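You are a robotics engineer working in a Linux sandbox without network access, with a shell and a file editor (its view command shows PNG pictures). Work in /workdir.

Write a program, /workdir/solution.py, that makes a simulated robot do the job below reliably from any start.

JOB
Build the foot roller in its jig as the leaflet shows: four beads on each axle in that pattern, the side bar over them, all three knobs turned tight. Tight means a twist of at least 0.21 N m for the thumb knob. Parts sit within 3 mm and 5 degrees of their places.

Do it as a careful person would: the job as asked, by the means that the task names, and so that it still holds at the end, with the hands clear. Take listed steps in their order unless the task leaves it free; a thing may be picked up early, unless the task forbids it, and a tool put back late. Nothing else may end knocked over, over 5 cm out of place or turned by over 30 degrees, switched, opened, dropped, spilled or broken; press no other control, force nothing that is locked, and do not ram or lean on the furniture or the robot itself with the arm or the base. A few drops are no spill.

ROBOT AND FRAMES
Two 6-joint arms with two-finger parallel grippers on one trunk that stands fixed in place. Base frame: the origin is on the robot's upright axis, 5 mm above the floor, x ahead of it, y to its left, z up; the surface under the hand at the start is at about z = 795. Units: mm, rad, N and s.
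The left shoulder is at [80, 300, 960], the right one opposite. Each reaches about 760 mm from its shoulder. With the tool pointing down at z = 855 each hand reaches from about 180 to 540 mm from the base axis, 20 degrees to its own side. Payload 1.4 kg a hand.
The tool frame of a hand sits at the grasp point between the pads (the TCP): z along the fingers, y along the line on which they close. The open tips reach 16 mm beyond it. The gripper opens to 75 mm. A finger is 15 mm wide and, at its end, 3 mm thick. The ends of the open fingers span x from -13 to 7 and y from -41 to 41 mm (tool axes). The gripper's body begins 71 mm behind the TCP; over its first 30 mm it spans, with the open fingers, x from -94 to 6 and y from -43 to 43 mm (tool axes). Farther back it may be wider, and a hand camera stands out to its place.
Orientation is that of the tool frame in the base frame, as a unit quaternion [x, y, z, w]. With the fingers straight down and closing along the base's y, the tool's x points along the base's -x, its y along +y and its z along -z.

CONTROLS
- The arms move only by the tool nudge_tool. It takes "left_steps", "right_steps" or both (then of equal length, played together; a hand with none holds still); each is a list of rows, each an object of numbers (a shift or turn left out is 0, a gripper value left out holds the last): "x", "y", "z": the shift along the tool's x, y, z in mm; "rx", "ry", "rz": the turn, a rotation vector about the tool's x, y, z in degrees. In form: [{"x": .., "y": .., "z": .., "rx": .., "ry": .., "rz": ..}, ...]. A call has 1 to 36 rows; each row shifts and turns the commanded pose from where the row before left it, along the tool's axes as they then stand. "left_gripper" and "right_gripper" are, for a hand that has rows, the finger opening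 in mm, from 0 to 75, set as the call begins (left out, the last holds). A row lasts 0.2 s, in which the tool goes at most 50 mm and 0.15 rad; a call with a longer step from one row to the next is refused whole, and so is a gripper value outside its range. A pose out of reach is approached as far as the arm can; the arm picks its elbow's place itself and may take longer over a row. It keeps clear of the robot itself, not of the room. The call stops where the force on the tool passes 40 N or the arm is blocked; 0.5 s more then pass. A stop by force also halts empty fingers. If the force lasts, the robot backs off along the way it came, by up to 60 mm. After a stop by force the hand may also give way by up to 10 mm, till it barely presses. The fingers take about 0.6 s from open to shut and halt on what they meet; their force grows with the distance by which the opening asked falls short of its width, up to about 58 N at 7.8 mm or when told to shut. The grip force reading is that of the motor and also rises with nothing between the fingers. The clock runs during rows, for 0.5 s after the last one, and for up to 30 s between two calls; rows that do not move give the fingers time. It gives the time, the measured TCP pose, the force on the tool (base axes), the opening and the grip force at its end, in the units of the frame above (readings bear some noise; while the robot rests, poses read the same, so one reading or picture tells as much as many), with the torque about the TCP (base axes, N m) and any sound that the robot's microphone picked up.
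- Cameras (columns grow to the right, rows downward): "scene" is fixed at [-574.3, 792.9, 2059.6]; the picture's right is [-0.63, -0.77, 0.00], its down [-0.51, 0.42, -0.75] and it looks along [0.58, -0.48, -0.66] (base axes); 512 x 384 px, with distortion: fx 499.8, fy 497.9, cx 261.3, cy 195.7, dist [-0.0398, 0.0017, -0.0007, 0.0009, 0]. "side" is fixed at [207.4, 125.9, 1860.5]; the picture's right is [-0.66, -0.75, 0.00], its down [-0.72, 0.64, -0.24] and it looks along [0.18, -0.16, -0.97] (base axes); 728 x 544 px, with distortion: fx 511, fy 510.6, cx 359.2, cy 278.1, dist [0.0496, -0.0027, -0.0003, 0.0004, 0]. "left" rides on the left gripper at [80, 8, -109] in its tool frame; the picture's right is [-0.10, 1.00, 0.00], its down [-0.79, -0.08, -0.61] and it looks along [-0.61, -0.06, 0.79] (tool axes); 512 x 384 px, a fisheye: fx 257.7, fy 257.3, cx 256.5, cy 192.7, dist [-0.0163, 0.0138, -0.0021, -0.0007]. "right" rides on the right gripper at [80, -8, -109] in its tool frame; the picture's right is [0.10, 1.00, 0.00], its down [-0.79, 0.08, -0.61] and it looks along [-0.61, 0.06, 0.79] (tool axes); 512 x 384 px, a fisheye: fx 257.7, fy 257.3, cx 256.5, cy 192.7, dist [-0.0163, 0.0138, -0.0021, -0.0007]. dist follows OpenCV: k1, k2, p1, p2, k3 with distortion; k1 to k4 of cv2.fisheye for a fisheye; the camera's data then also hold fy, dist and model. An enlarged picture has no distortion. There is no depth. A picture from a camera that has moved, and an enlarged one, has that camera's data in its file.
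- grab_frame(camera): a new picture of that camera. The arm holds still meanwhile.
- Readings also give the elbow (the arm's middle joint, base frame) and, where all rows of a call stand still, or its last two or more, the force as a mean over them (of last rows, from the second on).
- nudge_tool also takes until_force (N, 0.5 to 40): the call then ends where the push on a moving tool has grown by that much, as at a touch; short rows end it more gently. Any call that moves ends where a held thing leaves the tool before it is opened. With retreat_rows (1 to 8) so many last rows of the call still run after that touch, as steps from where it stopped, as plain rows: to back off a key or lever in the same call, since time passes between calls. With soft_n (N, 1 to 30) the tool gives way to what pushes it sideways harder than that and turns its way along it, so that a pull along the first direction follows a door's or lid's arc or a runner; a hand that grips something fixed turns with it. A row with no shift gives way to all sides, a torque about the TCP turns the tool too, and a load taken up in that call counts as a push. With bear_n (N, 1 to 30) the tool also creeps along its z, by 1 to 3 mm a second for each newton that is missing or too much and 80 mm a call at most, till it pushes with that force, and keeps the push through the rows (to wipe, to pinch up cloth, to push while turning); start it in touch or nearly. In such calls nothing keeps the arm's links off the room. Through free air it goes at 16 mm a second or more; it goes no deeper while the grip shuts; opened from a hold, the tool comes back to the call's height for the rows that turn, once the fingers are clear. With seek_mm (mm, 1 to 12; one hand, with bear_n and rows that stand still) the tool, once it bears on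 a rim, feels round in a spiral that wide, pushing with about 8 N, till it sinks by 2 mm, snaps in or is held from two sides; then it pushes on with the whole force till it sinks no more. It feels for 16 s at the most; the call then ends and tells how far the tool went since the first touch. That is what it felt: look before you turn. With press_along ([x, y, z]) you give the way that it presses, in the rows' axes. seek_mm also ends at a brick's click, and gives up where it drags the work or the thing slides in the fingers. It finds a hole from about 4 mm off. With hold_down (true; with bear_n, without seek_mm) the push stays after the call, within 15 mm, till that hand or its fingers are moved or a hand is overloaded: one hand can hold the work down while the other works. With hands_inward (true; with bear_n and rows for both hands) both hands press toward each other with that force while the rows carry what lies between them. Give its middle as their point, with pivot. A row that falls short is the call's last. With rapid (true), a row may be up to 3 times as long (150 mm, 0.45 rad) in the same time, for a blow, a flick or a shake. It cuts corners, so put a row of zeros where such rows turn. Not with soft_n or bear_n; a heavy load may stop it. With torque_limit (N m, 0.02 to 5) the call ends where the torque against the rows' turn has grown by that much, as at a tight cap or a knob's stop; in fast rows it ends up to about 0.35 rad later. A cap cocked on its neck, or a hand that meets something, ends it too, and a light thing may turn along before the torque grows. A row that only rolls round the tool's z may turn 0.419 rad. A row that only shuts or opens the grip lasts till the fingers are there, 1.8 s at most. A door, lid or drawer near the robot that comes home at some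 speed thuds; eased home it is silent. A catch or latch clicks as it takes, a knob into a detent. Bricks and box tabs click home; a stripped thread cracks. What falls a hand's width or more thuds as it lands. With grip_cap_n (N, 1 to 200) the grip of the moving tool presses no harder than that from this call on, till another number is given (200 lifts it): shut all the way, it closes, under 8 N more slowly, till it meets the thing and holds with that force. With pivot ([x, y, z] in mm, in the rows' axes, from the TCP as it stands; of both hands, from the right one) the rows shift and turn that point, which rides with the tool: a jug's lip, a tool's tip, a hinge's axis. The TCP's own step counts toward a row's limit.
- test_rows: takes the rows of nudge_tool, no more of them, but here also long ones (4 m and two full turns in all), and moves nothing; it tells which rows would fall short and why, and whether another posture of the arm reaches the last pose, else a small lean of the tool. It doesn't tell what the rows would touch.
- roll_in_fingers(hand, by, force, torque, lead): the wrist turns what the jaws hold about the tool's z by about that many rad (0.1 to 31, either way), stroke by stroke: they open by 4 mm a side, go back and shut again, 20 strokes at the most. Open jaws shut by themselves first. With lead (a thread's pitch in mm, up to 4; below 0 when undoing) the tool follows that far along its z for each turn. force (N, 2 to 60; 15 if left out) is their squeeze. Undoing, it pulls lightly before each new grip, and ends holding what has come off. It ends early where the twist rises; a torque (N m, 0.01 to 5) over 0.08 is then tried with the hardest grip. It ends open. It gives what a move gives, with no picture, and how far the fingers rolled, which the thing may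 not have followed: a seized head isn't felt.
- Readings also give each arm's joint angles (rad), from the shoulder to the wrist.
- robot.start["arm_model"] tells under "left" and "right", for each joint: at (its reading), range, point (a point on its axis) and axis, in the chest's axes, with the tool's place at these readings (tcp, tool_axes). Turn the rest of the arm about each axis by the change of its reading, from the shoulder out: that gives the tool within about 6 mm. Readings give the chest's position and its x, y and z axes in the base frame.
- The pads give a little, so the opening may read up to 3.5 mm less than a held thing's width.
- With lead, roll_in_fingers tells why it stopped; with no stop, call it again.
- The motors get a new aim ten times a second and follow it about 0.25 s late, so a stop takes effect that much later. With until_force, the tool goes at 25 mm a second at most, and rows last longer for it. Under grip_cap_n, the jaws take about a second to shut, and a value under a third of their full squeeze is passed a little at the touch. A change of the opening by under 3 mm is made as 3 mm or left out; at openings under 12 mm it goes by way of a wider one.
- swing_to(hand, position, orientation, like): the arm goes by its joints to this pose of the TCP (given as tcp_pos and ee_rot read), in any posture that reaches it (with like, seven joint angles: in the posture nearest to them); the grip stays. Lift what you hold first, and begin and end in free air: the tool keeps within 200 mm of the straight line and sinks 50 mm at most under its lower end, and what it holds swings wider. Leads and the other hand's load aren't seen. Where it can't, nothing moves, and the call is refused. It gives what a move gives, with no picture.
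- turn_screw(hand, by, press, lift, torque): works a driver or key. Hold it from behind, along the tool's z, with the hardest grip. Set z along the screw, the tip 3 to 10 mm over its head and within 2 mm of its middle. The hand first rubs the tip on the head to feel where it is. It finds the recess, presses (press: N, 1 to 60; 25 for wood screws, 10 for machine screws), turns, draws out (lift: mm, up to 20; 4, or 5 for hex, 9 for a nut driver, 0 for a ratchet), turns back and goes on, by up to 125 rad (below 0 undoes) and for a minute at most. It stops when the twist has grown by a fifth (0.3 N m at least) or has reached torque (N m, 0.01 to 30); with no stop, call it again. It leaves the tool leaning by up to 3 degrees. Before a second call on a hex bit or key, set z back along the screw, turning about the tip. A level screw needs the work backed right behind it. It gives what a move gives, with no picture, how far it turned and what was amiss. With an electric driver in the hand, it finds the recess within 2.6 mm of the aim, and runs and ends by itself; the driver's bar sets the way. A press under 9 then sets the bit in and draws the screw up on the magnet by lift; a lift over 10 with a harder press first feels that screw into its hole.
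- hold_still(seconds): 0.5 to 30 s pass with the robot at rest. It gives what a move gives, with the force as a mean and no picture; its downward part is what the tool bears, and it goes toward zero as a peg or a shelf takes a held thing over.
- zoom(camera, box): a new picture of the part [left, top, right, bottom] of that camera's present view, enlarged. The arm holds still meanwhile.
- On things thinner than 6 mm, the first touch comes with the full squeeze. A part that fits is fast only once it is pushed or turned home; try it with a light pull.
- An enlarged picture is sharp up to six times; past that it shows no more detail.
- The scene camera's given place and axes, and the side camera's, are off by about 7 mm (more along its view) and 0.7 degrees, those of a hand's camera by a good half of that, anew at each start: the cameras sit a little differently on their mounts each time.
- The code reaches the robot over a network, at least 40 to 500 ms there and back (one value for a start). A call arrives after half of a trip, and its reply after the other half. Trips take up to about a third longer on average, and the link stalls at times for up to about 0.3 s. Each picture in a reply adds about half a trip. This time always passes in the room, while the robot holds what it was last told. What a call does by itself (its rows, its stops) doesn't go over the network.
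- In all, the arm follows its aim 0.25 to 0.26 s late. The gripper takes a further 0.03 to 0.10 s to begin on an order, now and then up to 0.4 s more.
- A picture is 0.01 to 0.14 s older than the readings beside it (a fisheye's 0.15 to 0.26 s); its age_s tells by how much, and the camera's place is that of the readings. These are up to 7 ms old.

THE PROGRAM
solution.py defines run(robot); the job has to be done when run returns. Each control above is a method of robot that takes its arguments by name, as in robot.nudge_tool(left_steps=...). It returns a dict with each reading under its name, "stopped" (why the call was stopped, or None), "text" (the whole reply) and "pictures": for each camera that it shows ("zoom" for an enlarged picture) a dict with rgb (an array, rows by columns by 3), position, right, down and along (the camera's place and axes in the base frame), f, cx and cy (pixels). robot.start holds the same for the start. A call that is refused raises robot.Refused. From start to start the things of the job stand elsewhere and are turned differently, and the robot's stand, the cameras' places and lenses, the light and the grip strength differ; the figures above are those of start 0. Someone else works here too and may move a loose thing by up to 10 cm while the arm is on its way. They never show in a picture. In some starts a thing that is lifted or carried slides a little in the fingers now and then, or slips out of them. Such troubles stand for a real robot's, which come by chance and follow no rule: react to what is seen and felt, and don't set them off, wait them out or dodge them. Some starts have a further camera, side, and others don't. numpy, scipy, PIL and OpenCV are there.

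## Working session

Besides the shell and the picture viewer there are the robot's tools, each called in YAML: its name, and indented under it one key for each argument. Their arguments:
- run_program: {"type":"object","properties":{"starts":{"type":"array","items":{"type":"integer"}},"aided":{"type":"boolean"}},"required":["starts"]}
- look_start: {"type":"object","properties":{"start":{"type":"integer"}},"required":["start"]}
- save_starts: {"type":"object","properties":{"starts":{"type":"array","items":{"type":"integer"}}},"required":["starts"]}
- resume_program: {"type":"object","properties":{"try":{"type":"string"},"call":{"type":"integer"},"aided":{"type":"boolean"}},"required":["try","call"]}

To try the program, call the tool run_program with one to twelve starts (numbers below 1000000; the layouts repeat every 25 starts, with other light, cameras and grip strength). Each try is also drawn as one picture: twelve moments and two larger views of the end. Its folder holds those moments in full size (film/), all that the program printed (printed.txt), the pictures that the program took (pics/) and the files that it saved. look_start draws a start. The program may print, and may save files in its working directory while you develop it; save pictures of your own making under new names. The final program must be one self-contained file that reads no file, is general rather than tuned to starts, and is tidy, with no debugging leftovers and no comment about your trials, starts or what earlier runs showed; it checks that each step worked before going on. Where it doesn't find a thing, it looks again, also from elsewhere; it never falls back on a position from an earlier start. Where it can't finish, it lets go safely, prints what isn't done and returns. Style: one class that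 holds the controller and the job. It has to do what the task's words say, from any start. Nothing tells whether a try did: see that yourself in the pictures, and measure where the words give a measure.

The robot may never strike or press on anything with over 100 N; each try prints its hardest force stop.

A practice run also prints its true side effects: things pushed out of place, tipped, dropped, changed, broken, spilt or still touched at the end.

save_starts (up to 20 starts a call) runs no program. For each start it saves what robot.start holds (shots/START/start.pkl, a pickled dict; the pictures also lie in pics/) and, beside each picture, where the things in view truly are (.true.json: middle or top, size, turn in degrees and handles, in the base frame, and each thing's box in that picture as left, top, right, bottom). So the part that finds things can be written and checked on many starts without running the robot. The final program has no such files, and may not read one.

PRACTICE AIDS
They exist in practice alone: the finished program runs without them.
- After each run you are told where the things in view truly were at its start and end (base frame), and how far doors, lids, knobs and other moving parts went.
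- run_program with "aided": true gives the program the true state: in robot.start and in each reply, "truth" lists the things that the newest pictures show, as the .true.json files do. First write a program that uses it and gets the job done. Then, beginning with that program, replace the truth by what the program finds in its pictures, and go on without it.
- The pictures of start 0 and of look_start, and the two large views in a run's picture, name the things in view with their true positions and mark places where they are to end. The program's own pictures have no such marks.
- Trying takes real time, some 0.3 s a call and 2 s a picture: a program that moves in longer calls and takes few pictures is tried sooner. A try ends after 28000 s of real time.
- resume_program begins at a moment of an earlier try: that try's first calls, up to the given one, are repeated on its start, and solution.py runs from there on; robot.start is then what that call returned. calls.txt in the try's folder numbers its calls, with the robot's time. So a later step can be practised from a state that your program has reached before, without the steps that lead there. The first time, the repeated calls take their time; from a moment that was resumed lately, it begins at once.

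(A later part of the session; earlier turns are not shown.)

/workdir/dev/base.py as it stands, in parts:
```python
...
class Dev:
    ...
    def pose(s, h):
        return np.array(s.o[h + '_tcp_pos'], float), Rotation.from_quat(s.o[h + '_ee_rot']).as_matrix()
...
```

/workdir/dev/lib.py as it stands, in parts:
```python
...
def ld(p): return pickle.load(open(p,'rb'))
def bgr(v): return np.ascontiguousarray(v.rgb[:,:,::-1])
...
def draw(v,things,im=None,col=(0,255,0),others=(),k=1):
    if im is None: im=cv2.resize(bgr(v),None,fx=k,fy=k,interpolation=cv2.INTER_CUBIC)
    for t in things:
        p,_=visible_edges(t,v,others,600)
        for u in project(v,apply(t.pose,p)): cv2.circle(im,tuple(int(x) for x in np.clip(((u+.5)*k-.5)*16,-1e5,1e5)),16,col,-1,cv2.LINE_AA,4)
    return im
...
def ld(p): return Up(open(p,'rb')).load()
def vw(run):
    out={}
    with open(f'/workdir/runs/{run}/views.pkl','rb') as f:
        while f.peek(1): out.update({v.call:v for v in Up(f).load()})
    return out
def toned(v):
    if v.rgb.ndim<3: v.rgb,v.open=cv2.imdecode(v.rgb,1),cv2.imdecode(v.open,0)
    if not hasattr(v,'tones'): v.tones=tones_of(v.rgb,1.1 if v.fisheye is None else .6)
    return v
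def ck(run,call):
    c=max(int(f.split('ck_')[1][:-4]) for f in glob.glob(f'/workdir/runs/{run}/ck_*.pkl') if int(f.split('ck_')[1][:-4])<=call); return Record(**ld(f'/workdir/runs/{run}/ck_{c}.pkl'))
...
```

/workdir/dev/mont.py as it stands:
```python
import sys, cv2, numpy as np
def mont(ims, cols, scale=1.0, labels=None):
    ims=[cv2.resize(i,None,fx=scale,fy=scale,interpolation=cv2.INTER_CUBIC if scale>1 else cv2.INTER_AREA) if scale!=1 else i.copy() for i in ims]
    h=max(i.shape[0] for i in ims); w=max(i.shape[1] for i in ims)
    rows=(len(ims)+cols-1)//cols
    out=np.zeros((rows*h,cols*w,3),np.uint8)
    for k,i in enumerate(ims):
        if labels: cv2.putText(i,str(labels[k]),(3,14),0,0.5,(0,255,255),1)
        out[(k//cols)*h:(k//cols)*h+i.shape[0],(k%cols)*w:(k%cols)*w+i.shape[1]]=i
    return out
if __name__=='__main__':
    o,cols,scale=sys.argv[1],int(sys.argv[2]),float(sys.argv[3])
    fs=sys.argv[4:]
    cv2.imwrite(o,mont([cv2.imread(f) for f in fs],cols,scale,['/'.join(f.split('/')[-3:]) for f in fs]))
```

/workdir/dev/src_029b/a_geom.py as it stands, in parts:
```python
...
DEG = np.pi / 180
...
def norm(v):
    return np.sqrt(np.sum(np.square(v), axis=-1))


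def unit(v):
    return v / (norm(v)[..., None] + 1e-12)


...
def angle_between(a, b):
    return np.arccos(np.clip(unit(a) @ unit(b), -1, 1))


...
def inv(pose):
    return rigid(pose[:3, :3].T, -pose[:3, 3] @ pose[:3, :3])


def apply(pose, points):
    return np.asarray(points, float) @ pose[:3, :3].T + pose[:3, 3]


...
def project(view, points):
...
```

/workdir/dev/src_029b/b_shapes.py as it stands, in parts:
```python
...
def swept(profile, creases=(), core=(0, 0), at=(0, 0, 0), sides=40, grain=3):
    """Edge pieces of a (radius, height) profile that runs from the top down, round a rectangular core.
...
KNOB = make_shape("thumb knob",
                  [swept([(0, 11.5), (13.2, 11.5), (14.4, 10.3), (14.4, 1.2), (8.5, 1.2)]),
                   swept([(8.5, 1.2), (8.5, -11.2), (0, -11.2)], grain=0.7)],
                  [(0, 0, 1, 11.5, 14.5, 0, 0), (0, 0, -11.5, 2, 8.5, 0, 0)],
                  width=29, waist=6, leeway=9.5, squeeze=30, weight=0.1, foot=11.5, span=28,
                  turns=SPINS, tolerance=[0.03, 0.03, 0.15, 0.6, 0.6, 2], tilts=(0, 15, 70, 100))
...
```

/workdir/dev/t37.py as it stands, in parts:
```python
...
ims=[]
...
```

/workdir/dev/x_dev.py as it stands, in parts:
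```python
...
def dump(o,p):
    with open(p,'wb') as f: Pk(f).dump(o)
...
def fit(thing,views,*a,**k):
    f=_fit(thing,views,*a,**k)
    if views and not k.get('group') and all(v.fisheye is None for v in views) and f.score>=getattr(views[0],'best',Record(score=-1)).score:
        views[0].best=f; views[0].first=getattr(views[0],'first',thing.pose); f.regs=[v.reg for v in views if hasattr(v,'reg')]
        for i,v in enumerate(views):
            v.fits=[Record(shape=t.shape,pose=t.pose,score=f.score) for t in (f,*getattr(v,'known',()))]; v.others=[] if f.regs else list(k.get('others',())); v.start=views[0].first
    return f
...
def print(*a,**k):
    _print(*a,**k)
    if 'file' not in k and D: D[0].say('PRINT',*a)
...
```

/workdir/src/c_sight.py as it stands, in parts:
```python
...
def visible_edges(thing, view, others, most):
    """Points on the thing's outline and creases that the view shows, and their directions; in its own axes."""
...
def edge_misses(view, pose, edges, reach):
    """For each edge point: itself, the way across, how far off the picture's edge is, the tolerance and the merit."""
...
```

View /workdir/v/a.png

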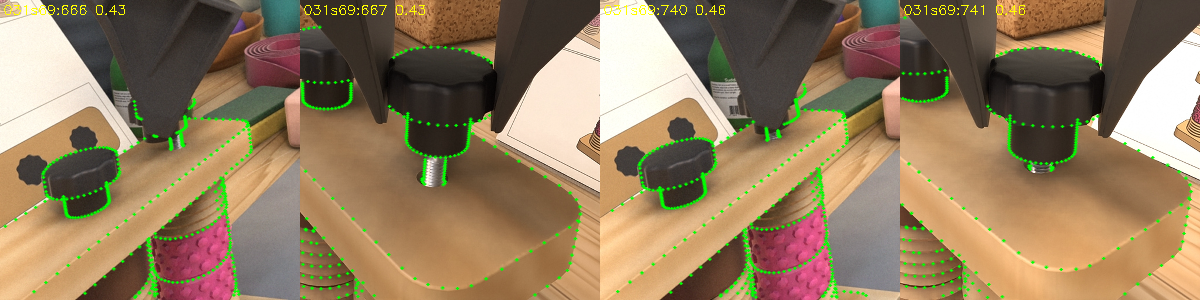

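```bash
cd /workdir/dev; export OMP_NUM_THREADS=1; cat > t60.py <<'E'
from lib import *
V=vw('031_start69'); ims=[]
for c in (539,666,700,740):
    v=toned(V[c]); im=bgr(v); h=im.shape[0]
    a=cv2.resize(im,(400,400),interpolation=cv2.INTER_CUBIC)[::-1,::-1]
    b=cv2.resize(draw(v,v.fits,others=list(v.fits),k=400/h),(400,400))[::-1,::-1]
    ims.append(np.vstack([np.clip(255*(a/255.)**.6,0,255).astype(np.uint8),b]))
cv2.imwrite('/workdir/v/a.png',np.hstack(ims))
E
python3 t60.py; cat ../src/c_sight.py
```

```text
# ---------------------------------------------------------------- fitting shapes to pictures

# How far a view's pose is usually off (turn, shift) once the arm is calibrated.
VIEW_SPREAD = np.array([0.003, 0.003, 0.003, 1.5, 1.5, 1.5])


def sample(image, pixels):
    flat = pixels.reshape(len(pixels), -1, 2).astype(np.float32)
    values = cv2.remap(image, flat, None, cv2.INTER_LINEAR, borderMode=cv2.BORDER_REPLICATE)
    return values.reshape(pixels.shape[:-1] + image.shape[2:])


def tones_of(rgb, blur):
    """Log brightness, and the log ratios of red to green and of green to blue."""
    logs = np.log(cv2.GaussianBlur(rgb.astype(np.float32), (0, 0), blur) + 20)
    return logs @ np.float32([[0.3, 1.5, 0], [0.5, -1.5, 1.5], [0.2, 0, -1.5]])


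def mask_hand(view, seat, margin):
    """Marks the part of a wide view that neither the lens's rim nor its own hand covers."""
    pixels = np.mgrid[1.5:view.rgb.shape[1]:4, 1.5:view.rgb.shape[0]:4].T
    rays = apply(seat, sight_lines(view, pixels)[:, :, None] * np.arange(70, 200, 4)[:, None])
    clear = np.minimum(finger_distance(rays, view.gap), body_distance(rays)).min(axis=2) > margin
    clear &= norm(pixels - view.centre) < 1.03 * view.focal[0]
    view.open = np.pad(np.kron(clear[1:-1, 1:-1], np.ones((4, 4))), 4).astype(np.uint8)


def mask_things(view, things):
    """Leaves out what a view shows of these things."""
    for thing in things:
        pixels = project(view, apply(thing.pose, thing.shape.skin))
        cv2.fillConvexPoly(view.open, cv2.convexHull(np.clip(pixels, -9999, 9999).astype(np.int32)), 0)


def visible_edges(thing, view, others, most):
    """Points on the thing's outline and creases that the view shows, and their directions; in its own axes."""
    edges = thing.shape.fine_edges if view.fisheye is None else thing.shape.edges
    eye = apply(inv(thing.pose), view.pose[:3, 3])
    one, two = (np.sum((eye - edges[:, :3]) * edges[:, k:k + 3], axis=1) > 0 for k in (6, 9))
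    edges = edges[(one != two) | (one & (edges[:, 12] > 0))]
    edges = edges[sample(view.open, project(view, apply(thing.pose, edges[:, :3]))) > 0][:most]
    points = apply(thing.pose, edges[:, :3])
    sight = (view.pose[:3, 3] - points)[:, None]
    rays = points[:, None] + unit(sight) * np.minimum(np.linspace(1.6, 11, 30) ** 2, norm(sight) - 25)[..., None]
    shown = thing_distance(thing, rays[:, :14]).min(axis=1) > np.clip(thing_distance(thing, points) - 0.2, -3.5, -0.7)
    for other in others:
        if other is not thing and norm(other.pose[:3, 3] - thing.pose[:3, 3]) < 200:
            shown &= thing_distance(other, rays).min(axis=1) > 0.7
    for tool, gap in view.hands:
        if norm(tool[:3, 3] - thing.pose[:3, 3]) < 220:
            local = apply(inv(tool), rays)
            shown &= np.minimum(finger_distance(local, gap), body_distance(local)).min(axis=1) > 1.2
    return edges[shown, :3], edges[shown, 3:6]


def edge_profiles(view, pose, edges, reach):
    """Across each edge: its point and direction, the offsets tried, and how much each looks like that edge."""
    points, along = apply(pose, edges[0]), edges[1] @ pose[:3, :3].T
    sight = unit(points - view.pose[:3, 3])
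    across = unit(np.cross(along, sight))
    pixels, aside, onward = project(view, np.array([points, points + across, points + np.cross(sight, across)]))
    step = max(1 / np.median(norm(aside - pixels)), reach / 9)
    count = max(int(reach / step), 2) + 2
    offsets = np.arange(-count, count + 1) * step
    grid = (pixels[:, None, None] + (aside - pixels)[:, None, None] * offsets[:, None, None]
            + (onward - pixels)[:, None, None] * step * np.array([-1, 0, 1])[:, None])
    tones = sample(view.tones, grid)
    change = norm((tones[:, 2:] - tones[:, :-2]).mean(axis=2))
    stray = norm(ndimage.uniform_filter1d(tones[:, :, 2] - tones[:, :, 0], 3, axis=1))[:, 1:-1]
    return points, across, offsets[1:-1], change, (change ** 2 - stray ** 2) / (change ** 2 + stray ** 2 + 0.002)


def edge_misses(view, pose, edges, reach):
    """For each edge point: itself, the way across, how far off the picture's edge is, the tolerance and the merit."""
    points, across, offsets, change, likeness = edge_profiles(view, pose, edges, reach)
    before, here, after = change[:, :-2], change[:, 1:-1], change[:, 2:]
    merit = np.maximum(likeness[:, 1:-1], 0) * (here >= before) * (here > after)
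    rank = merit * np.sqrt(here) * np.exp(-1.5 * (offsets[1:-1] / offsets[-1]) ** 2)
    best = np.arange(len(points)), rank.argmax(axis=1)
    fraction = 0.5 * (after - before)[best] / np.maximum((2 * here - before - after)[best], 1e-6)
    misses = offsets[best[1] + 1] + np.clip(fraction, -1, 1) * (offsets[1] - offsets[0])
    return points, across, misses, np.full(len(points), 0.3 * offsets[-1]), merit[best]


def fit(thing, views, spread, reaches, others=(), axes=np.eye(3), most=300, group=()):
    """Moves a thing so that its edges fall on those in the views; or else those of a group that moves with it.

    Spread tells how far it may be off (turn, shift) in the given axes. The result's support counts the edge
    points that the pictures bear out, and its score is their share.
    """
    found = Record(shape=thing.shape, pose=thing.pose)
    scale = block_diag(axes, axes) / np.asarray(spread)
    prior = scale @ scale.T
    for k, reach in enumerate(reaches):
        members = [moved(each, found.pose @ inv(thing.pose)) for each in group or [thing]]
        if k % 2 == 0:
            outlines = [visible_edges(each, view, [*members, *others], most) for view, each in product(views, members)]
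        parts = [edge_misses(view, each.pose, edges, reach)
                 for (view, each), edges in zip(product(views, members), outlines) if len(edges[0]) > 4]
        if not parts:
            return Record(shape=thing.shape, pose=thing.pose, support=0.0, score=0.0)
        points, across, misses, widths, merits = map(np.concatenate, zip(*parts))
        rows, step = np.c_[np.cross(points - found.pose[:3, 3], across), across], np.zeros(6)
        for slack in (3, 1.5, 1):
            agreement = merits / (1 + ((misses - rows @ step) / (slack * widths)) ** 2)
            weighted = rows.T * 0.2 * agreement / widths ** 2
            step = np.linalg.solve(weighted @ rows + prior, weighted @ misses - prior @ difference(found.pose, thing.pose))
        found.pose, found.support = stepped(found.pose, step), agreement.sum()
        found.score = found.support / (len(points) + 10)
    return found


def register(view, thing, known):
    """Corrects the pose of a view of a thing by the known things round it; gives the correction."""
    fits = []
    for aside in (0, -2.5, 2.5, -5, 5):
        start, *group = (moved(each, rigid(shift=aside * view.pose[:3, 0])) for each in [thing, *known])
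        fits.append(fit(start, [view], VIEW_SPREAD, (3, 2, 1.5, 1, 0.7, 0.7), [thing], most=250, group=group))
    found = max(fits, key=lambda each: (each.support + 30) * (1 - norm((each.pose - thing.pose)[:3, 3] / 20) ** 2))
    change = thing.pose @ inv(found.pose)
    view.pose = change @ view.pose
    return change


def best_fit(shape, poses, views, spread, reaches=(8, 6, 5, 4, 3, 2, 1.5, 1), **more):
    fits = [fit(Record(shape=shape, pose=pose), views, spread, reaches, **more) for pose in poses]
    return max(fits, key=lambda found: found.score)


def level_shifts(reach):
    return np.mgrid[-reach:reach + 1:4, -reach:reach + 1:4, :1].reshape(3, -1).T


def comb(shape, poses, shifts, views):
    """The few poses, each under its best shift, whose outlines the pictures bear out at all."""
    scores, counts = np.zeros((len(poses), len(shifts))), np.full(len(poses), 10)
    for (i, pose), view in product(enumerate(poses), views):
        points, along = visible_edges(Record(shape=shape, pose=pose), view, (), 80)
        if len(points):
            pixels, onward = project(view, apply(pose, [points, points + along]))
            onward = unit(onward - pixels) * 2 * view.focal / norm((pose - view.pose)[:3, 3])
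            grid = pixels + project(view, pose[:3, 3] + shifts[:, None]) - project(view, pose[:3, 3])
            stray, change = (norm(sample(view.tones, grid + way) - sample(view.tones, grid - way)) ** 2
                             for way in (onward, onward[:, ::-1] * [1, -1]))
            scores[i] += np.sum((change - stray) / (change + stray + 0.01), axis=1)
            counts[i] += len(points)
    best = scores.max(axis=1) / counts
    return [shifted(poses[i], shifts[scores[i].argmax()]) for i in np.argsort(-best)[:4] if best[i] > 0.2]
```

View /workdir/v/a.png

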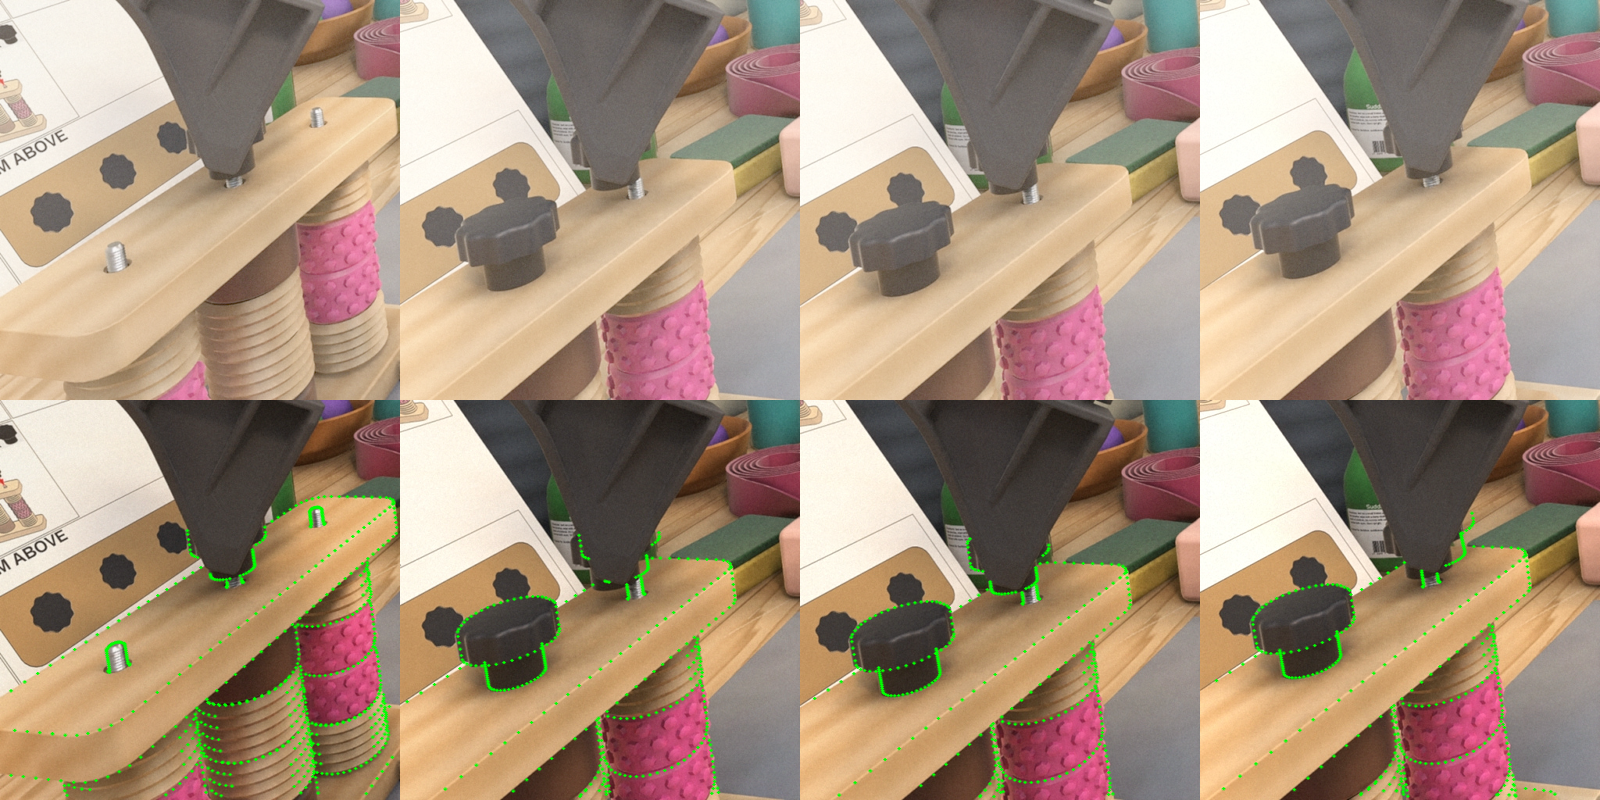

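```bash
cd /workdir/dev; export OMP_NUM_THREADS=1; cat t20.py; python3 t20.py 031_start69 1 737-747; cat > t61.py <<'E'
from lib import *
import re
for run in sorted(os.listdir('/workdir/runs')):
    if run[:3] not in sys.argv[1:]: continue
    if not os.path.exists(f'/workdir/runs/{run}/views.pkl'): continue
    L=open(f'/workdir/runs/{run}/log.txt').read().split('\n'); V=vw(run); step=0; out=[]; cur=None
    for l in L:
        m=re.search(r'STEP (\d+)',l)
        if m: step=int(m[1])
        if step<13: continue
        if ' way lean' in l: cur=dict(n=0,s=0,first=None,last=None); out.append(cur)
        m=re.search(r'fit@(\d+) see_load',l)
        if m and cur is not None and l.count('[')>=4:
            cur['n']+=1; cur['first']=cur['first'] or int(m[1]); cur['last']=l.split('[')[3]
        if 'sink' in l and cur is not None: cur['s']+=1
    s=''
    for c in out:
        if not c['first']: continue
        vs=[toned(V[c['first']]),toned(V[c['first']+1])]; f=vs[0].fits[0]
        vs.sort(key=lambda v:norm((v.pose-f.pose)[:3,3])); own,lo=vs
        so=unit((f.pose-own.pose)[:3,3]); sl=unit((f.pose-lo.pose)[:3,3])
        p,a=visible_edges(f,lo,(),300); P=apply(f.pose,p); ac=unit(np.cross(a@f.pose[:3,:3].T,unit(P-lo.pose[:3,3])))
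        s+=' | ang %3.0f el %2.0f d %3.0f n%3d inf %4.1f looks %d sinks %d'%(angle_between(so*[1,1,0]/norm(so[:2]),sl*[1,1,0]/norm(sl[:2]))/DEG,-np.arcsin(sl[2])/DEG,norm((f.pose-lo.pose)[:3,3]),len(p),np.sum((ac@so)**2),c['n'],c['s'])
    print(run,s,flush=True)
E
python3 t61.py 028 029 031
```

```text
from lib import *
run=sys.argv[1]
arms,data,moves=ld(f'/workdir/runs/{run}/data.pkl')
k=int(sys.argv[2])
for c,tag,m in moves:
    if any(int(x.split('-')[0])<=c<=int(x.split('-')[1]) for x in sys.argv[3:]):
        aim,q,b,F,T,g=m[k]; a=arms[k]; a.load=None
        print(c,tag,(q/DEG).round(0),'lag',((aim-aim_for(a,q,0))*1000).round().astype(int),true_pose(a,q,np.zeros(6))[:3,3].round(),F,g)
737 enter [  8.   9.  98.  43. -15. -28.] lag [-3 10 -4 -1  9 -3] [ 445. -228.  176.] [-2.5, -0.6, -1.0] 28.6
738 enter [  8.   9.  98.  43. -15. -29.] lag [  0 -21  -3   0 -10  -5] [ 445. -227.  177.] [-1.2, 0.2, -2.7] 28.6
739 enter [  8.  10.  97.  44. -15. -29.] lag [-1 40  6 -6  1  0] [ 446. -226.  171.] [-4.9, -0.6, 4.4] 28.6
742 enter [  8.   8. 100.  41. -15. -26.] lag [ -2 -36  22 -50 -14  25] [ 446. -226.  174.] [2.7, -0.4, -0.9] 28.6
743  [  8.  10.  95.  48. -14. -26.] lag [ -5 -31 -52   5  -4   5] [ 436. -227.  180.] [-1.4, 1.0, -13.8] 28.6
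744  [  4. -19. 147.  21.  -3.   1.] lag [ -23   -8    8 -113  123   52] [ 303. -274.   73.] [-2.9, 1.2, 2.3] 29.6
745  [  4. -19. 147.  21.  -3.   1.] lag [ -25   -7    6 -115  130   54] [ 302. -273.   72.] [1.0, 1.1, 1.2] 29.6
746  [  4. -16. 152.  11.  -3.   2.] lag [ -17  104   49 -216  128   38] [ 307. -274.   45.] [-3.2, -0.2, 5.0] 29.6
747  [  4. -16. 152.  11.  -3.   2.] lag [-1  3 -5  0  0  0] [ 307. -274.   46.] [-0.2, 0.8, 2.6] 29.6
028_start35  | ang  90 el 23 d 394 n 56 inf 33.3 looks 4 sinks 1 | ang  93 el 23 d 392 n 53 inf 30.0 looks 5 sinks 1 | ang  62 el  7 d 280 n 61 inf 22.9 looks 3 sinks 1
028_start36  | ang 102 el 22 d 332 n 54 inf 30.2 looks 3 sinks 1 | ang  90 el  9 d 339 n 68 inf 39.6 looks 4 sinks 1 | ang 102 el 23 d 335 n 77 inf 42.4 looks 3 sinks 1
028_start38  | ang  91 el  8 d 339 n 68 inf 38.7 looks 4 sinks 1 | ang  92 el  9 d 336 n 72 inf 39.0 looks 3 sinks 1 | ang  98 el 19 d 396 n 74 inf 41.6 looks 3 sinks 1
028_start39  | ang  93 el  8 d 339 n 64 inf 35.4 looks 3 sinks 1 | ang  93 el  8 d 335 n 68 inf 37.0 looks 4 sinks 1 | ang 105 el 21 d 330 n 57 inf 31.8 looks 3 sinks 1
028_start40  | ang  89 el  8 d 340 n 66 inf 37.0 looks 3 sinks 1 | ang  91 el  9 d 333 n 67 inf 37.8 looks 3 sinks 1 | ang 101 el 21 d 331 n 58 inf 31.8 looks 3 sinks 1
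028_start41  | ang  94 el 18 d 392 n 57 inf 32.4 looks 3 sinks 1 | ang  94 el 18 d 392 n 50 inf 27.9 looks 3 sinks 1 | ang 109 el 22 d 336 n 74 inf 38.9 looks 3 sinks 1
028_start42  | ang  91 el 23 d 392 n 56 inf 31.5 looks 3 sinks 1 | ang  91 el 22 d 392 n 52 inf 27.3 looks 4 sinks 1 | ang  93 el 23 d 394 n 52 inf 29.8 looks 7 sinks 2
028_start43  | ang  89 el  8 d 337 n 70 inf 37.5 looks 3 sinks 1 | ang  89 el  7 d 336 n 69 inf 37.7 looks 3 sinks 1 | ang 101 el 22 d 333 n 64 inf 35.4 looks 3 sinks 1
028_start44  | ang  91 el 18 d 397 n 51 inf 27.0 looks 3 sinks 1 | ang  91 el 18 d 392 n 54 inf 29.5 looks 3 sinks 1 | ang  92 el 18 d 391 n 56 inf 30.7 looks 3 sinks 1
028_start45  | ang  89 el  9 d 340 n 65 inf 35.6 looks 4 sinks 1 | ang  94 el 22 d 332 n 58 inf 29.3 looks 3 sinks 1 | ang  64 el 21 d 338 n 50 inf 23.1 looks 4 sinks 1
028_start46  | ang  95 el  8 d 339 n 70 inf 38.4 looks 3 sinks 1 | ang  92 el 18 d 398 n 58 inf 32.8 looks 3 sinks 1 | ang  95 el  8 d 340 n 86 inf 48.0 looks 3 sinks 1
028_start49  | ang  93 el  8 d 338 n 75 inf 42.5 looks 4 sinks 1 | ang  94 el  8 d 337 n 71 inf 39.8 looks 3 sinks 1 | ang  88 el  7 d 280 n 65 inf 35.1 looks 4 sinks 1
029_start26  | ang  96 el 23 d 390 n 50 inf 27.6 looks 4 sinks 1 | ang  91 el  8 d 339 n 68 inf 38.2 looks 4 sinks 3 | ang  94 el 22 d 390 n 47 inf 27.0 looks 3 sinks 1
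029_start27  | ang  92 el 23 d 394 n 53 inf 29.0 looks 3 sinks 1 | ang  92 el 23 d 392 n 54 inf 30.5 looks 4 sinks 3 | ang  91 el 23 d 395 n 52 inf 29.6 looks 3 sinks 1
029_start28 
029_start29  | ang  94 el  8 d 338 n 78 inf 44.5 looks 3 sinks 1 | ang  92 el 18 d 396 n 58 inf 33.6 looks 5 sinks 1 | ang  84 el  7 d 280 n 55 inf 28.6 looks 22 sinks 6 | ang  57 el 21 d 337 n 54 inf 19.5 looks 3 sinks 1
029_start30 
029_start31  | ang  89 el  9 d 337 n 64 inf 33.7 looks 3 sinks 1 | ang  91 el 23 d 395 n 44 inf 23.6 looks 3 sinks 1 | ang  75 el 21 d 335 n 40 inf 18.3 looks 4 sinks 1
029_start32  | ang  89 el 22 d 395 n 56 inf 32.8 looks 3 sinks 1 | ang  90 el 22 d 396 n 54 inf 30.4 looks 4 sinks 1 | ang  92 el 23 d 394 n 61 inf 35.5 looks 5 sinks 1
029_start33 
029_start34  | ang 107 el 22 d 331 n 56 inf 31.1 looks 5 sinks 1 | ang  92 el 18 d 393 n 58 inf 32.5 looks 3 sinks 1
029_start37  | ang  93 el 18 d 397 n 60 inf 35.4 looks 5 sinks 1 | ang  93 el 19 d 398 n 52 inf 29.5 looks 3 sinks 2 | ang  75 el  9 d 288 n 56 inf 26.3 looks 14 sinks 3
029_start47  | ang  87 el 23 d 399 n 60 inf 34.7 looks 3 sinks 1 | ang  88 el 23 d 395 n 58 inf 33.4 looks 3 sinks 1 | ang 106 el 21 d 331 n 70 inf 38.6 looks 3 sinks 1
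029_start48 
031_start50  | ang  93 el  7 d 338 n 66 inf 38.2 looks 4 sinks 1 | ang  93 el  8 d 338 n 72 inf 40.1 looks 3 sinks 1 | ang  90 el 18 d 395 n 57 inf 32.8 looks 4 sinks 1
031_start51  | ang 104 el 21 d 336 n 31 inf 15.8 looks 18 sinks 4 | ang  91 el  9 d 336 n 62 inf 35.8 looks 5 sinks 2 | ang  93 el 22 d 393 n 49 inf 28.3 looks 5 sinks 1
031_start52  | ang  99 el 22 d 336 n 46 inf 25.1 looks 3 sinks 1 | ang  98 el 22 d 330 n 59 inf 32.7 looks 3 sinks 1 | ang  93 el 18 d 393 n 58 inf 34.3 looks 5 sinks 1
031_start53  | ang  92 el  9 d 340 n 62 inf 34.3 looks 3 sinks 1 | ang 105 el 22 d 331 n 58 inf 29.0 looks 3 sinks 3 | ang 103 el 23 d 331 n 52 inf 31.2 looks 3 sinks 1
031_start54  | ang  94 el  8 d 338 n 70 inf 39.7 looks 5 sinks 1 | ang  92 el 18 d 397 n 39 inf 18.9 looks 10 sinks 2 | ang  94 el  8 d 338 n 70 inf 39.5 looks 3 sinks 1
031_start55  | ang 101 el 22 d 337 n 53 inf 30.3 looks 3 sinks 1 | ang  90 el  8 d 336 n 74 inf 42.1 looks 20 sinks 5 | ang  96 el 19 d 396 n 59 inf 34.4 looks 4 sinks 1
031_start56  | ang  90 el  8 d 335 n 59 inf 32.3 looks 3 sinks 1 | ang  80 el  9 d 398 n 60 inf 31.0 looks 4 sinks 1 | ang  92 el 23 d 395 n 49 inf 27.7 looks 3 sinks 1
031_start58  | ang  98 el  9 d 340 n 72 inf 40.2 looks 5 sinks 2 | ang  98 el  9 d 335 n 71 inf 40.6 looks 3 sinks 1
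031_start62  | ang  94 el 18 d 397 n 45 inf 25.7 looks 3 sinks 1 | ang  94 el 19 d 400 n 59 inf 34.6 looks 4 sinks 1 | ang  47 el 21 d 336 n 60 inf 18.1 looks 5 sinks 1
031_start66  | ang  93 el 19 d 395 n 52 inf 29.1 looks 4 sinks 1 | ang  88 el 22 d 393 n 36 inf 18.6 looks 3 sinks 1 | ang 107 el 22 d 333 n 73 inf 40.5 looks 4 sinks 1
031_start69  | ang  90 el 19 d 398 n 46 inf 25.8 looks 3 sinks 1 | ang  90 el 18 d 394 n 38 inf 20.1 looks 23 sinks 6
031_start73 
```

```bash
cd /workdir; for a in 51:13:14 55:14:15 53:14:15 54:14:15; do IFS=: read s a b <<< $a; echo == $s; sed -n "/STEP $a/,/STEP $b/p" runs/031_start$s/log.txt | grep -v "twist\|settle\|height_of" | cut -c1-130 | sed 's/\[[0-9]* [0-9]*\] *//' | awk -F'[][]' '/see_load/{print $1,$4; next}{print}' | tr '\n' ';' | cut -c1-1500; echo; done
```

```text
== 51
CK STEP 13 thumb knob t=2334;take right T(277,-113,20 t0) lean 35 head 56 merit 11.6;fit@547 see_load 0.53  ;fit@542 take 0.57 [-0.0 0.2 -0.0 | -0.8 0.4 1.0];gap 28.8 load [-0.6  -0.   -0.8   5.66 -0.16  5.92];way lean 37 head 51 low 0 sweep 70 merit -5.3 eye [268. 219. 298.];fit@553 see_load 0.43   -0.1   1.2 151.7;fit@559 see_load 0.44    0.3   0.7 145.7;sink 2.2 [-4.7, -1.9, 4.1];fit@562 see_load 0.47    1.8  -1.4 143.3;fit@565 see_load 0.46    0.2  -0.8 150.8;fit@570 see_load 0.44    0.6   2.3 147.6;fit@574 see_load 0.47    0.   -0.7 145.6;fit@577 see_load 0.44    0.7  -0.5 145.5;sink 2.9 [-4.9, -2.3, 3.7];fit@580 see_load 0.48    1.9  -2.2 143.1;fit@583 see_load 0.45   -1.1  -0.8 149.5;fit@587 see_load 0.47    2.    0.6 146.7;fit@591 see_load 0.47    1.7  -1.8 144.9;fit@594 see_load 0.43    1.1  -1.9 144.4;sink 1.7 [-3.6, -1.6, 3.2];fit@598 see_load 0.46    2.9  -4.  142.9;fit@601 see_load 0.46   -0.4  -0.6 151.1;fit@608 see_load 0.44    2.1  -1.1 144.2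;fit@613 see_load 0.43   -2.1   0.1 144.6;fit@616 see_load 0.45   -1.3   0.8 144.6;sink 4.5 [-5.1, -4.3, 2.5];fit@619 see_load 0.43    0.2  -0.5 139.4;CK STEP 14 thumb knob t=3900;

== 55
CK STEP 14 thumb knob t=3339;take right T(344,-7,10 t0) lean 40 head 2 merit 10.6;fit@818 see_load 0.54  ;fit@810 take 0.66 [0.0 0.1 -0.0 | -0.5 1.0 0.8];gap 28.8 load [-0.65  0.02 -0.76  4.82  0.16  8.56];way lean 41 head 40 low 0 sweep 70 merit -4.5 eye [326. 140. 225.];fit@824 see_load 0.40  -57.8  -3.4 152. ;fit@828 see_load 0.42  -61.4  -0.2 143.3;fit@832 see_load 0.43  -59.2   0.5 145.2;fit@835 see_load 0.43  -59.6   0.1 145.2;sink 6.2 [-3.7, -2.3, 3.1];fit@838 see_load 0.46  -62.6   2.6 140.8;fit@841 see_load 0.43  -60.1   0.2 139.6;fit@850 see_load 0.41  -61.5  -1.7 144.3;fit@856 see_load 0.40  -58.5   1.3 145.6;fit@862 see_load 0.43  -61.4  -0.5 146.3;sink 7.6 [-3.9, -1.3, 0.8];fit@866 see_load 0.47  -63.3   2.6 141.1;fit@869 see_load 0.41  -62.9   2.7 141. ;fit@886 see_load 0.45  -60.9   0.8 147.9;fit@890 see_load 0.40  -58.1  -1.2 146. ;fit@893 see_load 0.46  -54.3  -5.3 144.1;sink 6.7 [-2.9, -1.4, 2.1];fit@901 see_load 0.42  -62.9   3.  141.1;fit@904 see_load 0.43  -57.8  -3.8 152.2;fit@910 see_load 0.41  -61.8   1.  144.6;fit@913 see_load 0.39  -60.4   1.1 144.9;fit@918 see_load 0.41  -60.6   0.7 147.1;sink 6.2 [-2.4, -0.5, 2.8];fit@925 see_load 0.44  -60.    0.3 139.5;CK STEP 15 thumb knob t=4557;

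== 53
CK STEP 14 thumb knob t=3010;take right T(263,104,11 t0) lean 15 head 22 merit 9.0;fit@669 see_load 0.43  ;fit@665 take 0.56 [0.0 -0.0 -0.0 | -1.0 1.9 0.3];gap 28.8 load [-0.31 -0.01 -0.95  3.05  0.27 11.18];way lean 18 head 50 low 0 sweep 70 merit -4.1 eye [277. 120. 299.];fit@675 see_load 0.42  -59.4  -0.1 150.7;fit@679 see_load 0.45  -60.3   0.1 145.6;sink 6.4 [-3.0, -0.2, 1.5];fit@682 see_load 0.46  -59.7  -0.1 139.2;CK STEP 15 thumb knob t=3999;

== 54
CK STEP 14 thumb knob t=2991;take right T(298,-196,20 t0) lean 35 head 38 merit 11.7;fit@657 see_load 0.54  ;fit@652 take 0.62 [-0.0 0.2 0.0 | -0.2 -0.3 0.6];gap 28.8 load [-0.61 -0.   -0.8   5.27  0.19  8.18];way lean 37 head 33 low 0 sweep 70 merit -4.4 eye [278. 195. 298.];fit@663 see_load 0.47  -64.1  -0.6 151.7;fit@666 see_load 0.44  -57.4  -1.9 144.9;fit@672 see_load 0.45  -61.9   1.4 145.6;fit@675 see_load 0.42  -61.5   1.3 146.8;sink 2.2 [-5.0, -2.8, 4.0];fit@680 see_load 0.45  -56.5  -4.1 142.1;fit@683 see_load 0.44  -60.3   2.8 152.9;fit@700 see_load 0.41  -60.1   0.2 139.5;fit@708 see_load 0.46  -61.4   2.9 147.9;fit@713 see_load 0.46  -57.6  -2.5 143.5;sink 4.4 [-2.9, 0.0, 3.6];fit@719 see_load 0.40  -59.9   0.3 139.4;CK STEP 15 thumb knob t=4032;
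```

```bash
cd /workdir/dev; export OMP_NUM_THREADS=1; cat > t60.py <<'E'
from lib import *
ims=[]
for arg in sys.argv[1:]:
  run,calls=arg.split(':'); V=vw(run.replace('s','_start'))
  for c in map(int,calls.split(',')):
    v=toned(V[c]); im=bgr(v); h=im.shape[0]; k=700/h
    u=(project(v,v.fits[0].pose[:3,3])*k).astype(int); sl=np.s_[u[1]-130:u[1]+130,u[0]-130:u[0]+130]
    a=cv2.resize(im,None,fx=k,fy=k,interpolation=cv2.INTER_CUBIC)[sl][::-1,::-1]
    b=draw(v,v.fits,others=list(v.fits),k=k)[sl][::-1,::-1]
    ims.append(np.vstack([np.clip(255*(a/255.)**.6,0,255).astype(np.uint8),b]))
    print(im.shape)
cv2.imwrite('/workdir/v/a.png',np.hstack(ims))
E
python3 t60.py 031s51:559,577 031s55:838,893 031s54:675,713
```

```text
(512, 512, 3)
(512, 512, 3)
(512, 512, 3)
(512, 512, 3)
(512, 512, 3)
(512, 512, 3)
```

View /workdir/v/a.png

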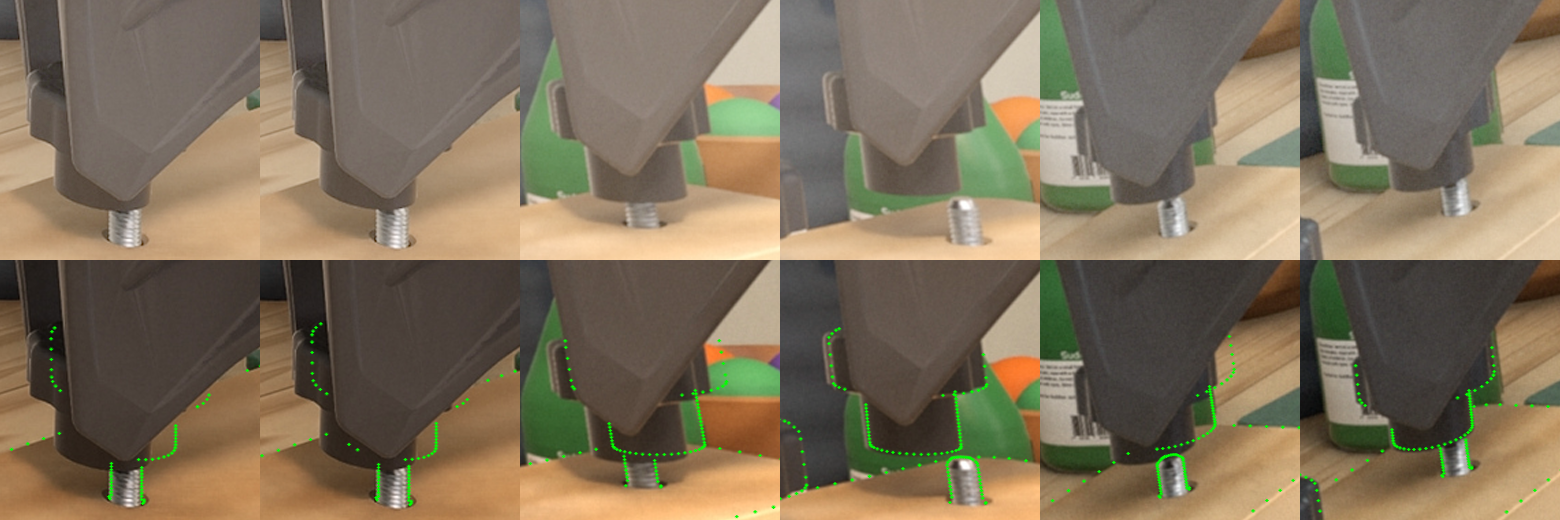

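```bash
cd /workdir/dev; export OMP_NUM_THREADS=1; grep -h -A12 '"thumb knob' ../shots/0/pics/*side*.true.json | tr -d ' \n' | cut -c1-300; echo; cat > t62.py <<'E'
# collect see_load pairs at the frame
from lib import *
import re
class Pk(pickle.Pickler):
    def persistent_id(s,o): return o.name if isinstance(o,Record) and hasattr(o,'skin') else None
out=[]
for run in sorted(os.listdir('/workdir/runs')):
    if run[:3] not in ('031',): continue
    L=open(f'/workdir/runs/{run}/log.txt').read().split('\n'); V=vw(run); step=0
    for i,l in enumerate(L):
        m=re.search(r'STEP (\d+)',l)
        if m: step=int(m[1])
        m=re.search(r'fit@(\d+) see_load',l)
        if step>=13 and m and l.count('[')>=4:
            c=int(m[1]); K=ck(run,c)
            out.append(Record(run=run,call=c,step=step,views=[V[c],V[c+1]],frame=K.frame,built=K.built,on='twist' in L[i+1]))
with open('knobpairs.pkl','wb') as f: Pk(f).dump(out)
print(len(out),sum(o.on for o in out))
E
python3 t62.py
cat > t63.py <<'E'
from lib import *
P=[p for p in ld('knobpairs.pkl') if p.on]; ims=[]
for p in P[:24:4]:
    vs=[toned(v) for v in p.views]; f=vs[0].fits[0]; v=min(vs,key=lambda v:norm((v.pose-f.pose)[:3,3]))
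    k=1.7; u=(project(v,f.pose[:3,3])*k).astype(int); sl=np.s_[u[1]-210:u[1]+210,u[0]-230:u[0]+230]
    a=np.clip(255*(cv2.resize(bgr(v),None,fx=k,fy=k,interpolation=cv2.INTER_CUBIC)/255.)**.55,0,255).astype(np.uint8)
    ims.append(draw(v,[f],im=a,k=k)[sl][::-1,::-1])
cv2.imwrite('/workdir/v/a.png',np.vstack([np.hstack(ims[:3]),np.hstack(ims[3:6])]))
E
python3 t63.py
```

```text
{"time_s":0.0,"things":[{"name":"groovedrollerbead","centre":[558.0,-206.0,814.0],"size":[42.0,42.0,26.0],"yaw":-113.0,"tilt":21,"foot_top_z":[792.0,836.0],"box":[354,171,374,192]},{"name":"knobblyrollerbead","centre":[506.0,197.0,817.0],"size":[42.0,42.0,26.0],"yaw":-85.0,"tilt":0,"foot_top_z":[804

171 30
```

View /workdir/v/a.png

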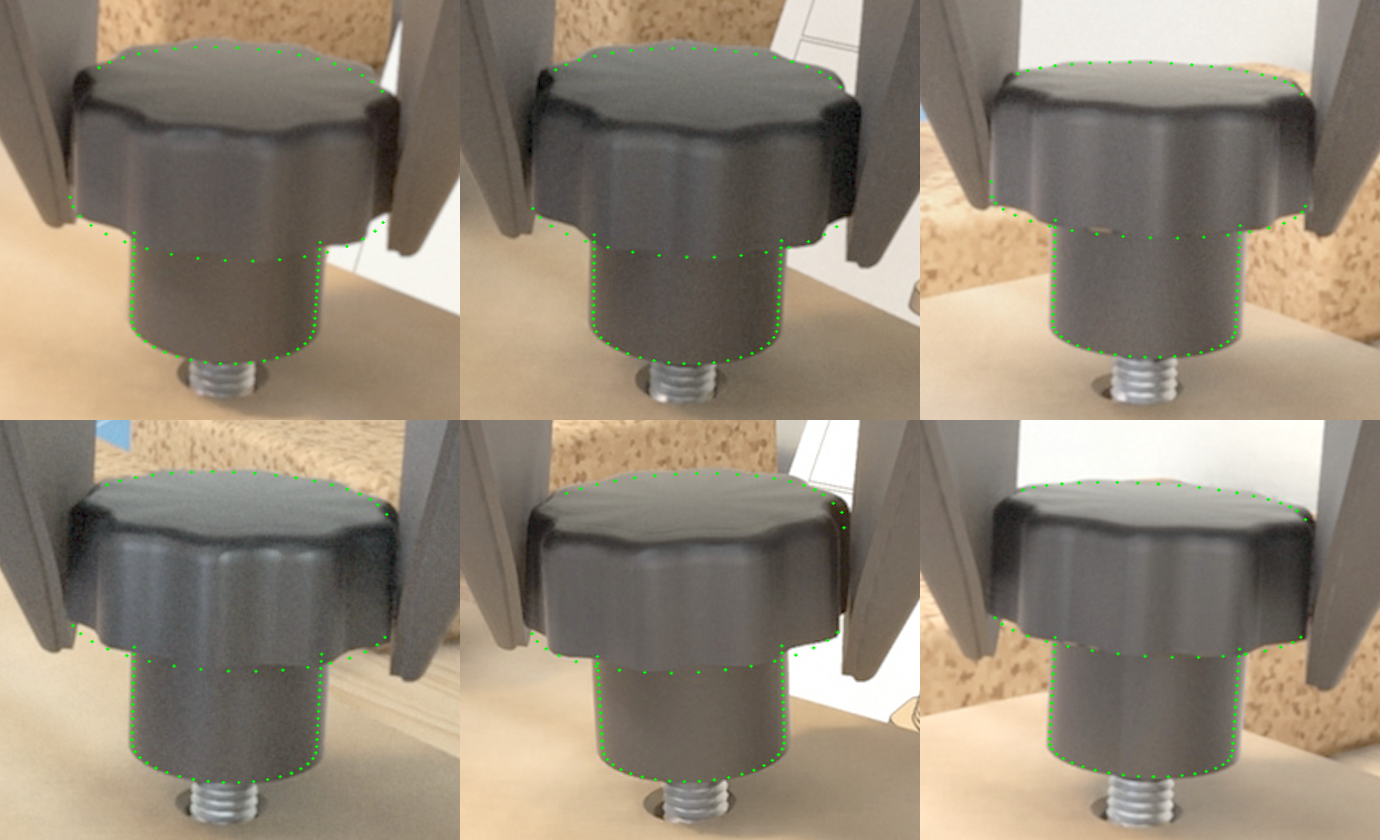

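```bash
cd /workdir/dev; export OMP_NUM_THREADS=1; python3 - <<'E'
import json,glob
for t in json.load(open(glob.glob('/workdir/shots/0/pics/*side*.true.json')[0]))['things']:
    if 'knob' in t['name'] and 'bead' not in t['name']: print(t); break
E
cat > t64.py <<'E'
from lib import *
P=[p for p in ld('knobpairs.pkl') if p.on]
for p in P:
    vs=[toned(v) for v in p.views]; p.f=vs[0].fits[0]; p.vs=sorted(vs,key=lambda v:norm((v.pose-p.f.pose)[:3,3]))
def shape(x):
    rn,zb,cb,rh,zt,ct,zh=x
    e=np.random.default_rng(0).permutation(np.vstack([swept([(0,zt),(rh-ct,zt),(rh,zt-ct),(rh,zh),(rn,zh)]),swept([(rn,zh),(rn,-zb+cb),(rn-cb,-zb),(0,-zb)],grain=.7)]))
    return Record(**vars(KNOB)|dict(edges=e,fine_edges=e,blocks=np.array([(0, 0, 1, 11.5, 14.5, 0, 0), (0, 0, -11.5, 2, rn, 0, 0)],float)))
def ev(x,show=False):
    S=shape(x); sc=[]; R={}
    for p in P:
        f=fit(Record(shape=S,pose=p.f.pose),p.vs,[.03,.03,.03,.15,.15,1],(1,.7),others=p.built); s=[]
        for i,v in enumerate(p.vs):
            e=visible_edges(f,v,p.built,300); pts,ac,mi,w,me=edge_misses(v,f.pose,e,.7); s.append(np.sum(me/(1+(mi/w)**2))/(len(pts)+10))
            out=np.sign(np.sum(ac*(pts-apply(f.pose,np.c_[0*mi,0*mi,np.where(e[0][:,2]>x[6]-.1,6,-4)])),axis=1)); z=e[0][:,2]; vert=abs(e[1][:,2])>.9
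            for n,m in dict(top=(z>9)&~vert,headside=(z>2)&vert,under=(abs(z-x[6])<.1)&~vert,neck=(z<1)&vert,foot=(z<-9)&~vert).items(): R.setdefault((i,n),[]).extend((mi*out)[m&(me>.4)])
        sc.append(s+[apply(inv(p.frame.pose),f.pose[:3,3])[2]])
    if show: print(x,np.mean(sc,axis=0).round(3).tolist(),{k:(round(float(np.median(v)),2),len(v)) for k,v in R.items() if v})
    return np.mean(sc,axis=0)
ev([8.5,11.2,.01,14.4,11.5,1.2,1.2],1)
ev([8.8,11.5,.6,14.4,11.5,1.0,1.4],1)
ev([8.8,11.5,.6,14.6,11.5,1.0,1.4],1)
ev([8.9,11.5,.5,14.6,11.5,0.8,1.5],1)
E
python3 t64.py
```

```text
{'name': 'thumb knob', 'centre': [284.0, -105.0, 816.0], 'size': [30.0, 30.0, 23.0], 'yaw': -1.0, 'tilt': 0, 'foot_top_z': [804.0, 827.0], 'box': [408, 293, 423, 307]}
[8.5, 11.2, 0.01, 14.4, 11.5, 1.2, 1.2] [0.36, 0.443, 139.263] {(0, 'top'): (0.25, 477), (0, 'headside'): (0.02, 10), (0, 'under'): (-0.2, 366), (0, 'neck'): (0.32, 691), (0, 'foot'): (0.15, 607), (1, 'top'): (0.07, 93), (1, 'headside'): (0.13, 159), (1, 'under'): (-0.13, 213), (1, 'neck'): (0.08, 545), (1, 'foot'): (0.18, 590)}
[8.8, 11.5, 0.6, 14.4, 11.5, 1.0, 1.4] [0.509, 0.446, 139.305] {(0, 'top'): (0.18, 517), (0, 'headside'): (0.12, 11), (0, 'under'): (-0.1, 388), (0, 'neck'): (0.05, 681), (0, 'foot'): (0.1, 605), (1, 'top'): (-0.03, 96), (1, 'headside'): (0.11, 157), (1, 'under'): (0.0, 231), (1, 'neck'): (-0.14, 579), (1, 'foot'): (0.08, 589)}
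[8.8, 11.5, 0.6, 14.6, 11.5, 1.0, 1.4] [0.515, 0.446, 139.305] {(0, 'top'): (0.14, 511), (0, 'headside'): (-0.06, 9), (0, 'under'): (-0.13, 362), (0, 'neck'): (0.04, 680), (0, 'foot'): (0.1, 604), (1, 'top'): (-0.15, 101), (1, 'headside'): (0.0, 168), (1, 'under'): (-0.08, 222), (1, 'neck'): (-0.13, 580), (1, 'foot'): (0.08, 582)}
[8.9, 11.5, 0.5, 14.6, 11.5, 0.8, 1.5] [0.552, 0.429, 139.339] {(0, 'top'): (0.06, 510), (0, 'headside'): (-0.06, 9), (0, 'under'): (-0.08, 377), (0, 'neck'): (-0.04, 672), (0, 'foot'): (0.02, 601), (1, 'top'): (-0.22, 94), (1, 'headside'): (-0.01, 164), (1, 'under'): (-0.01, 229), (1, 'neck'): (-0.19, 581), (1, 'foot'): (0.03, 598)}
```

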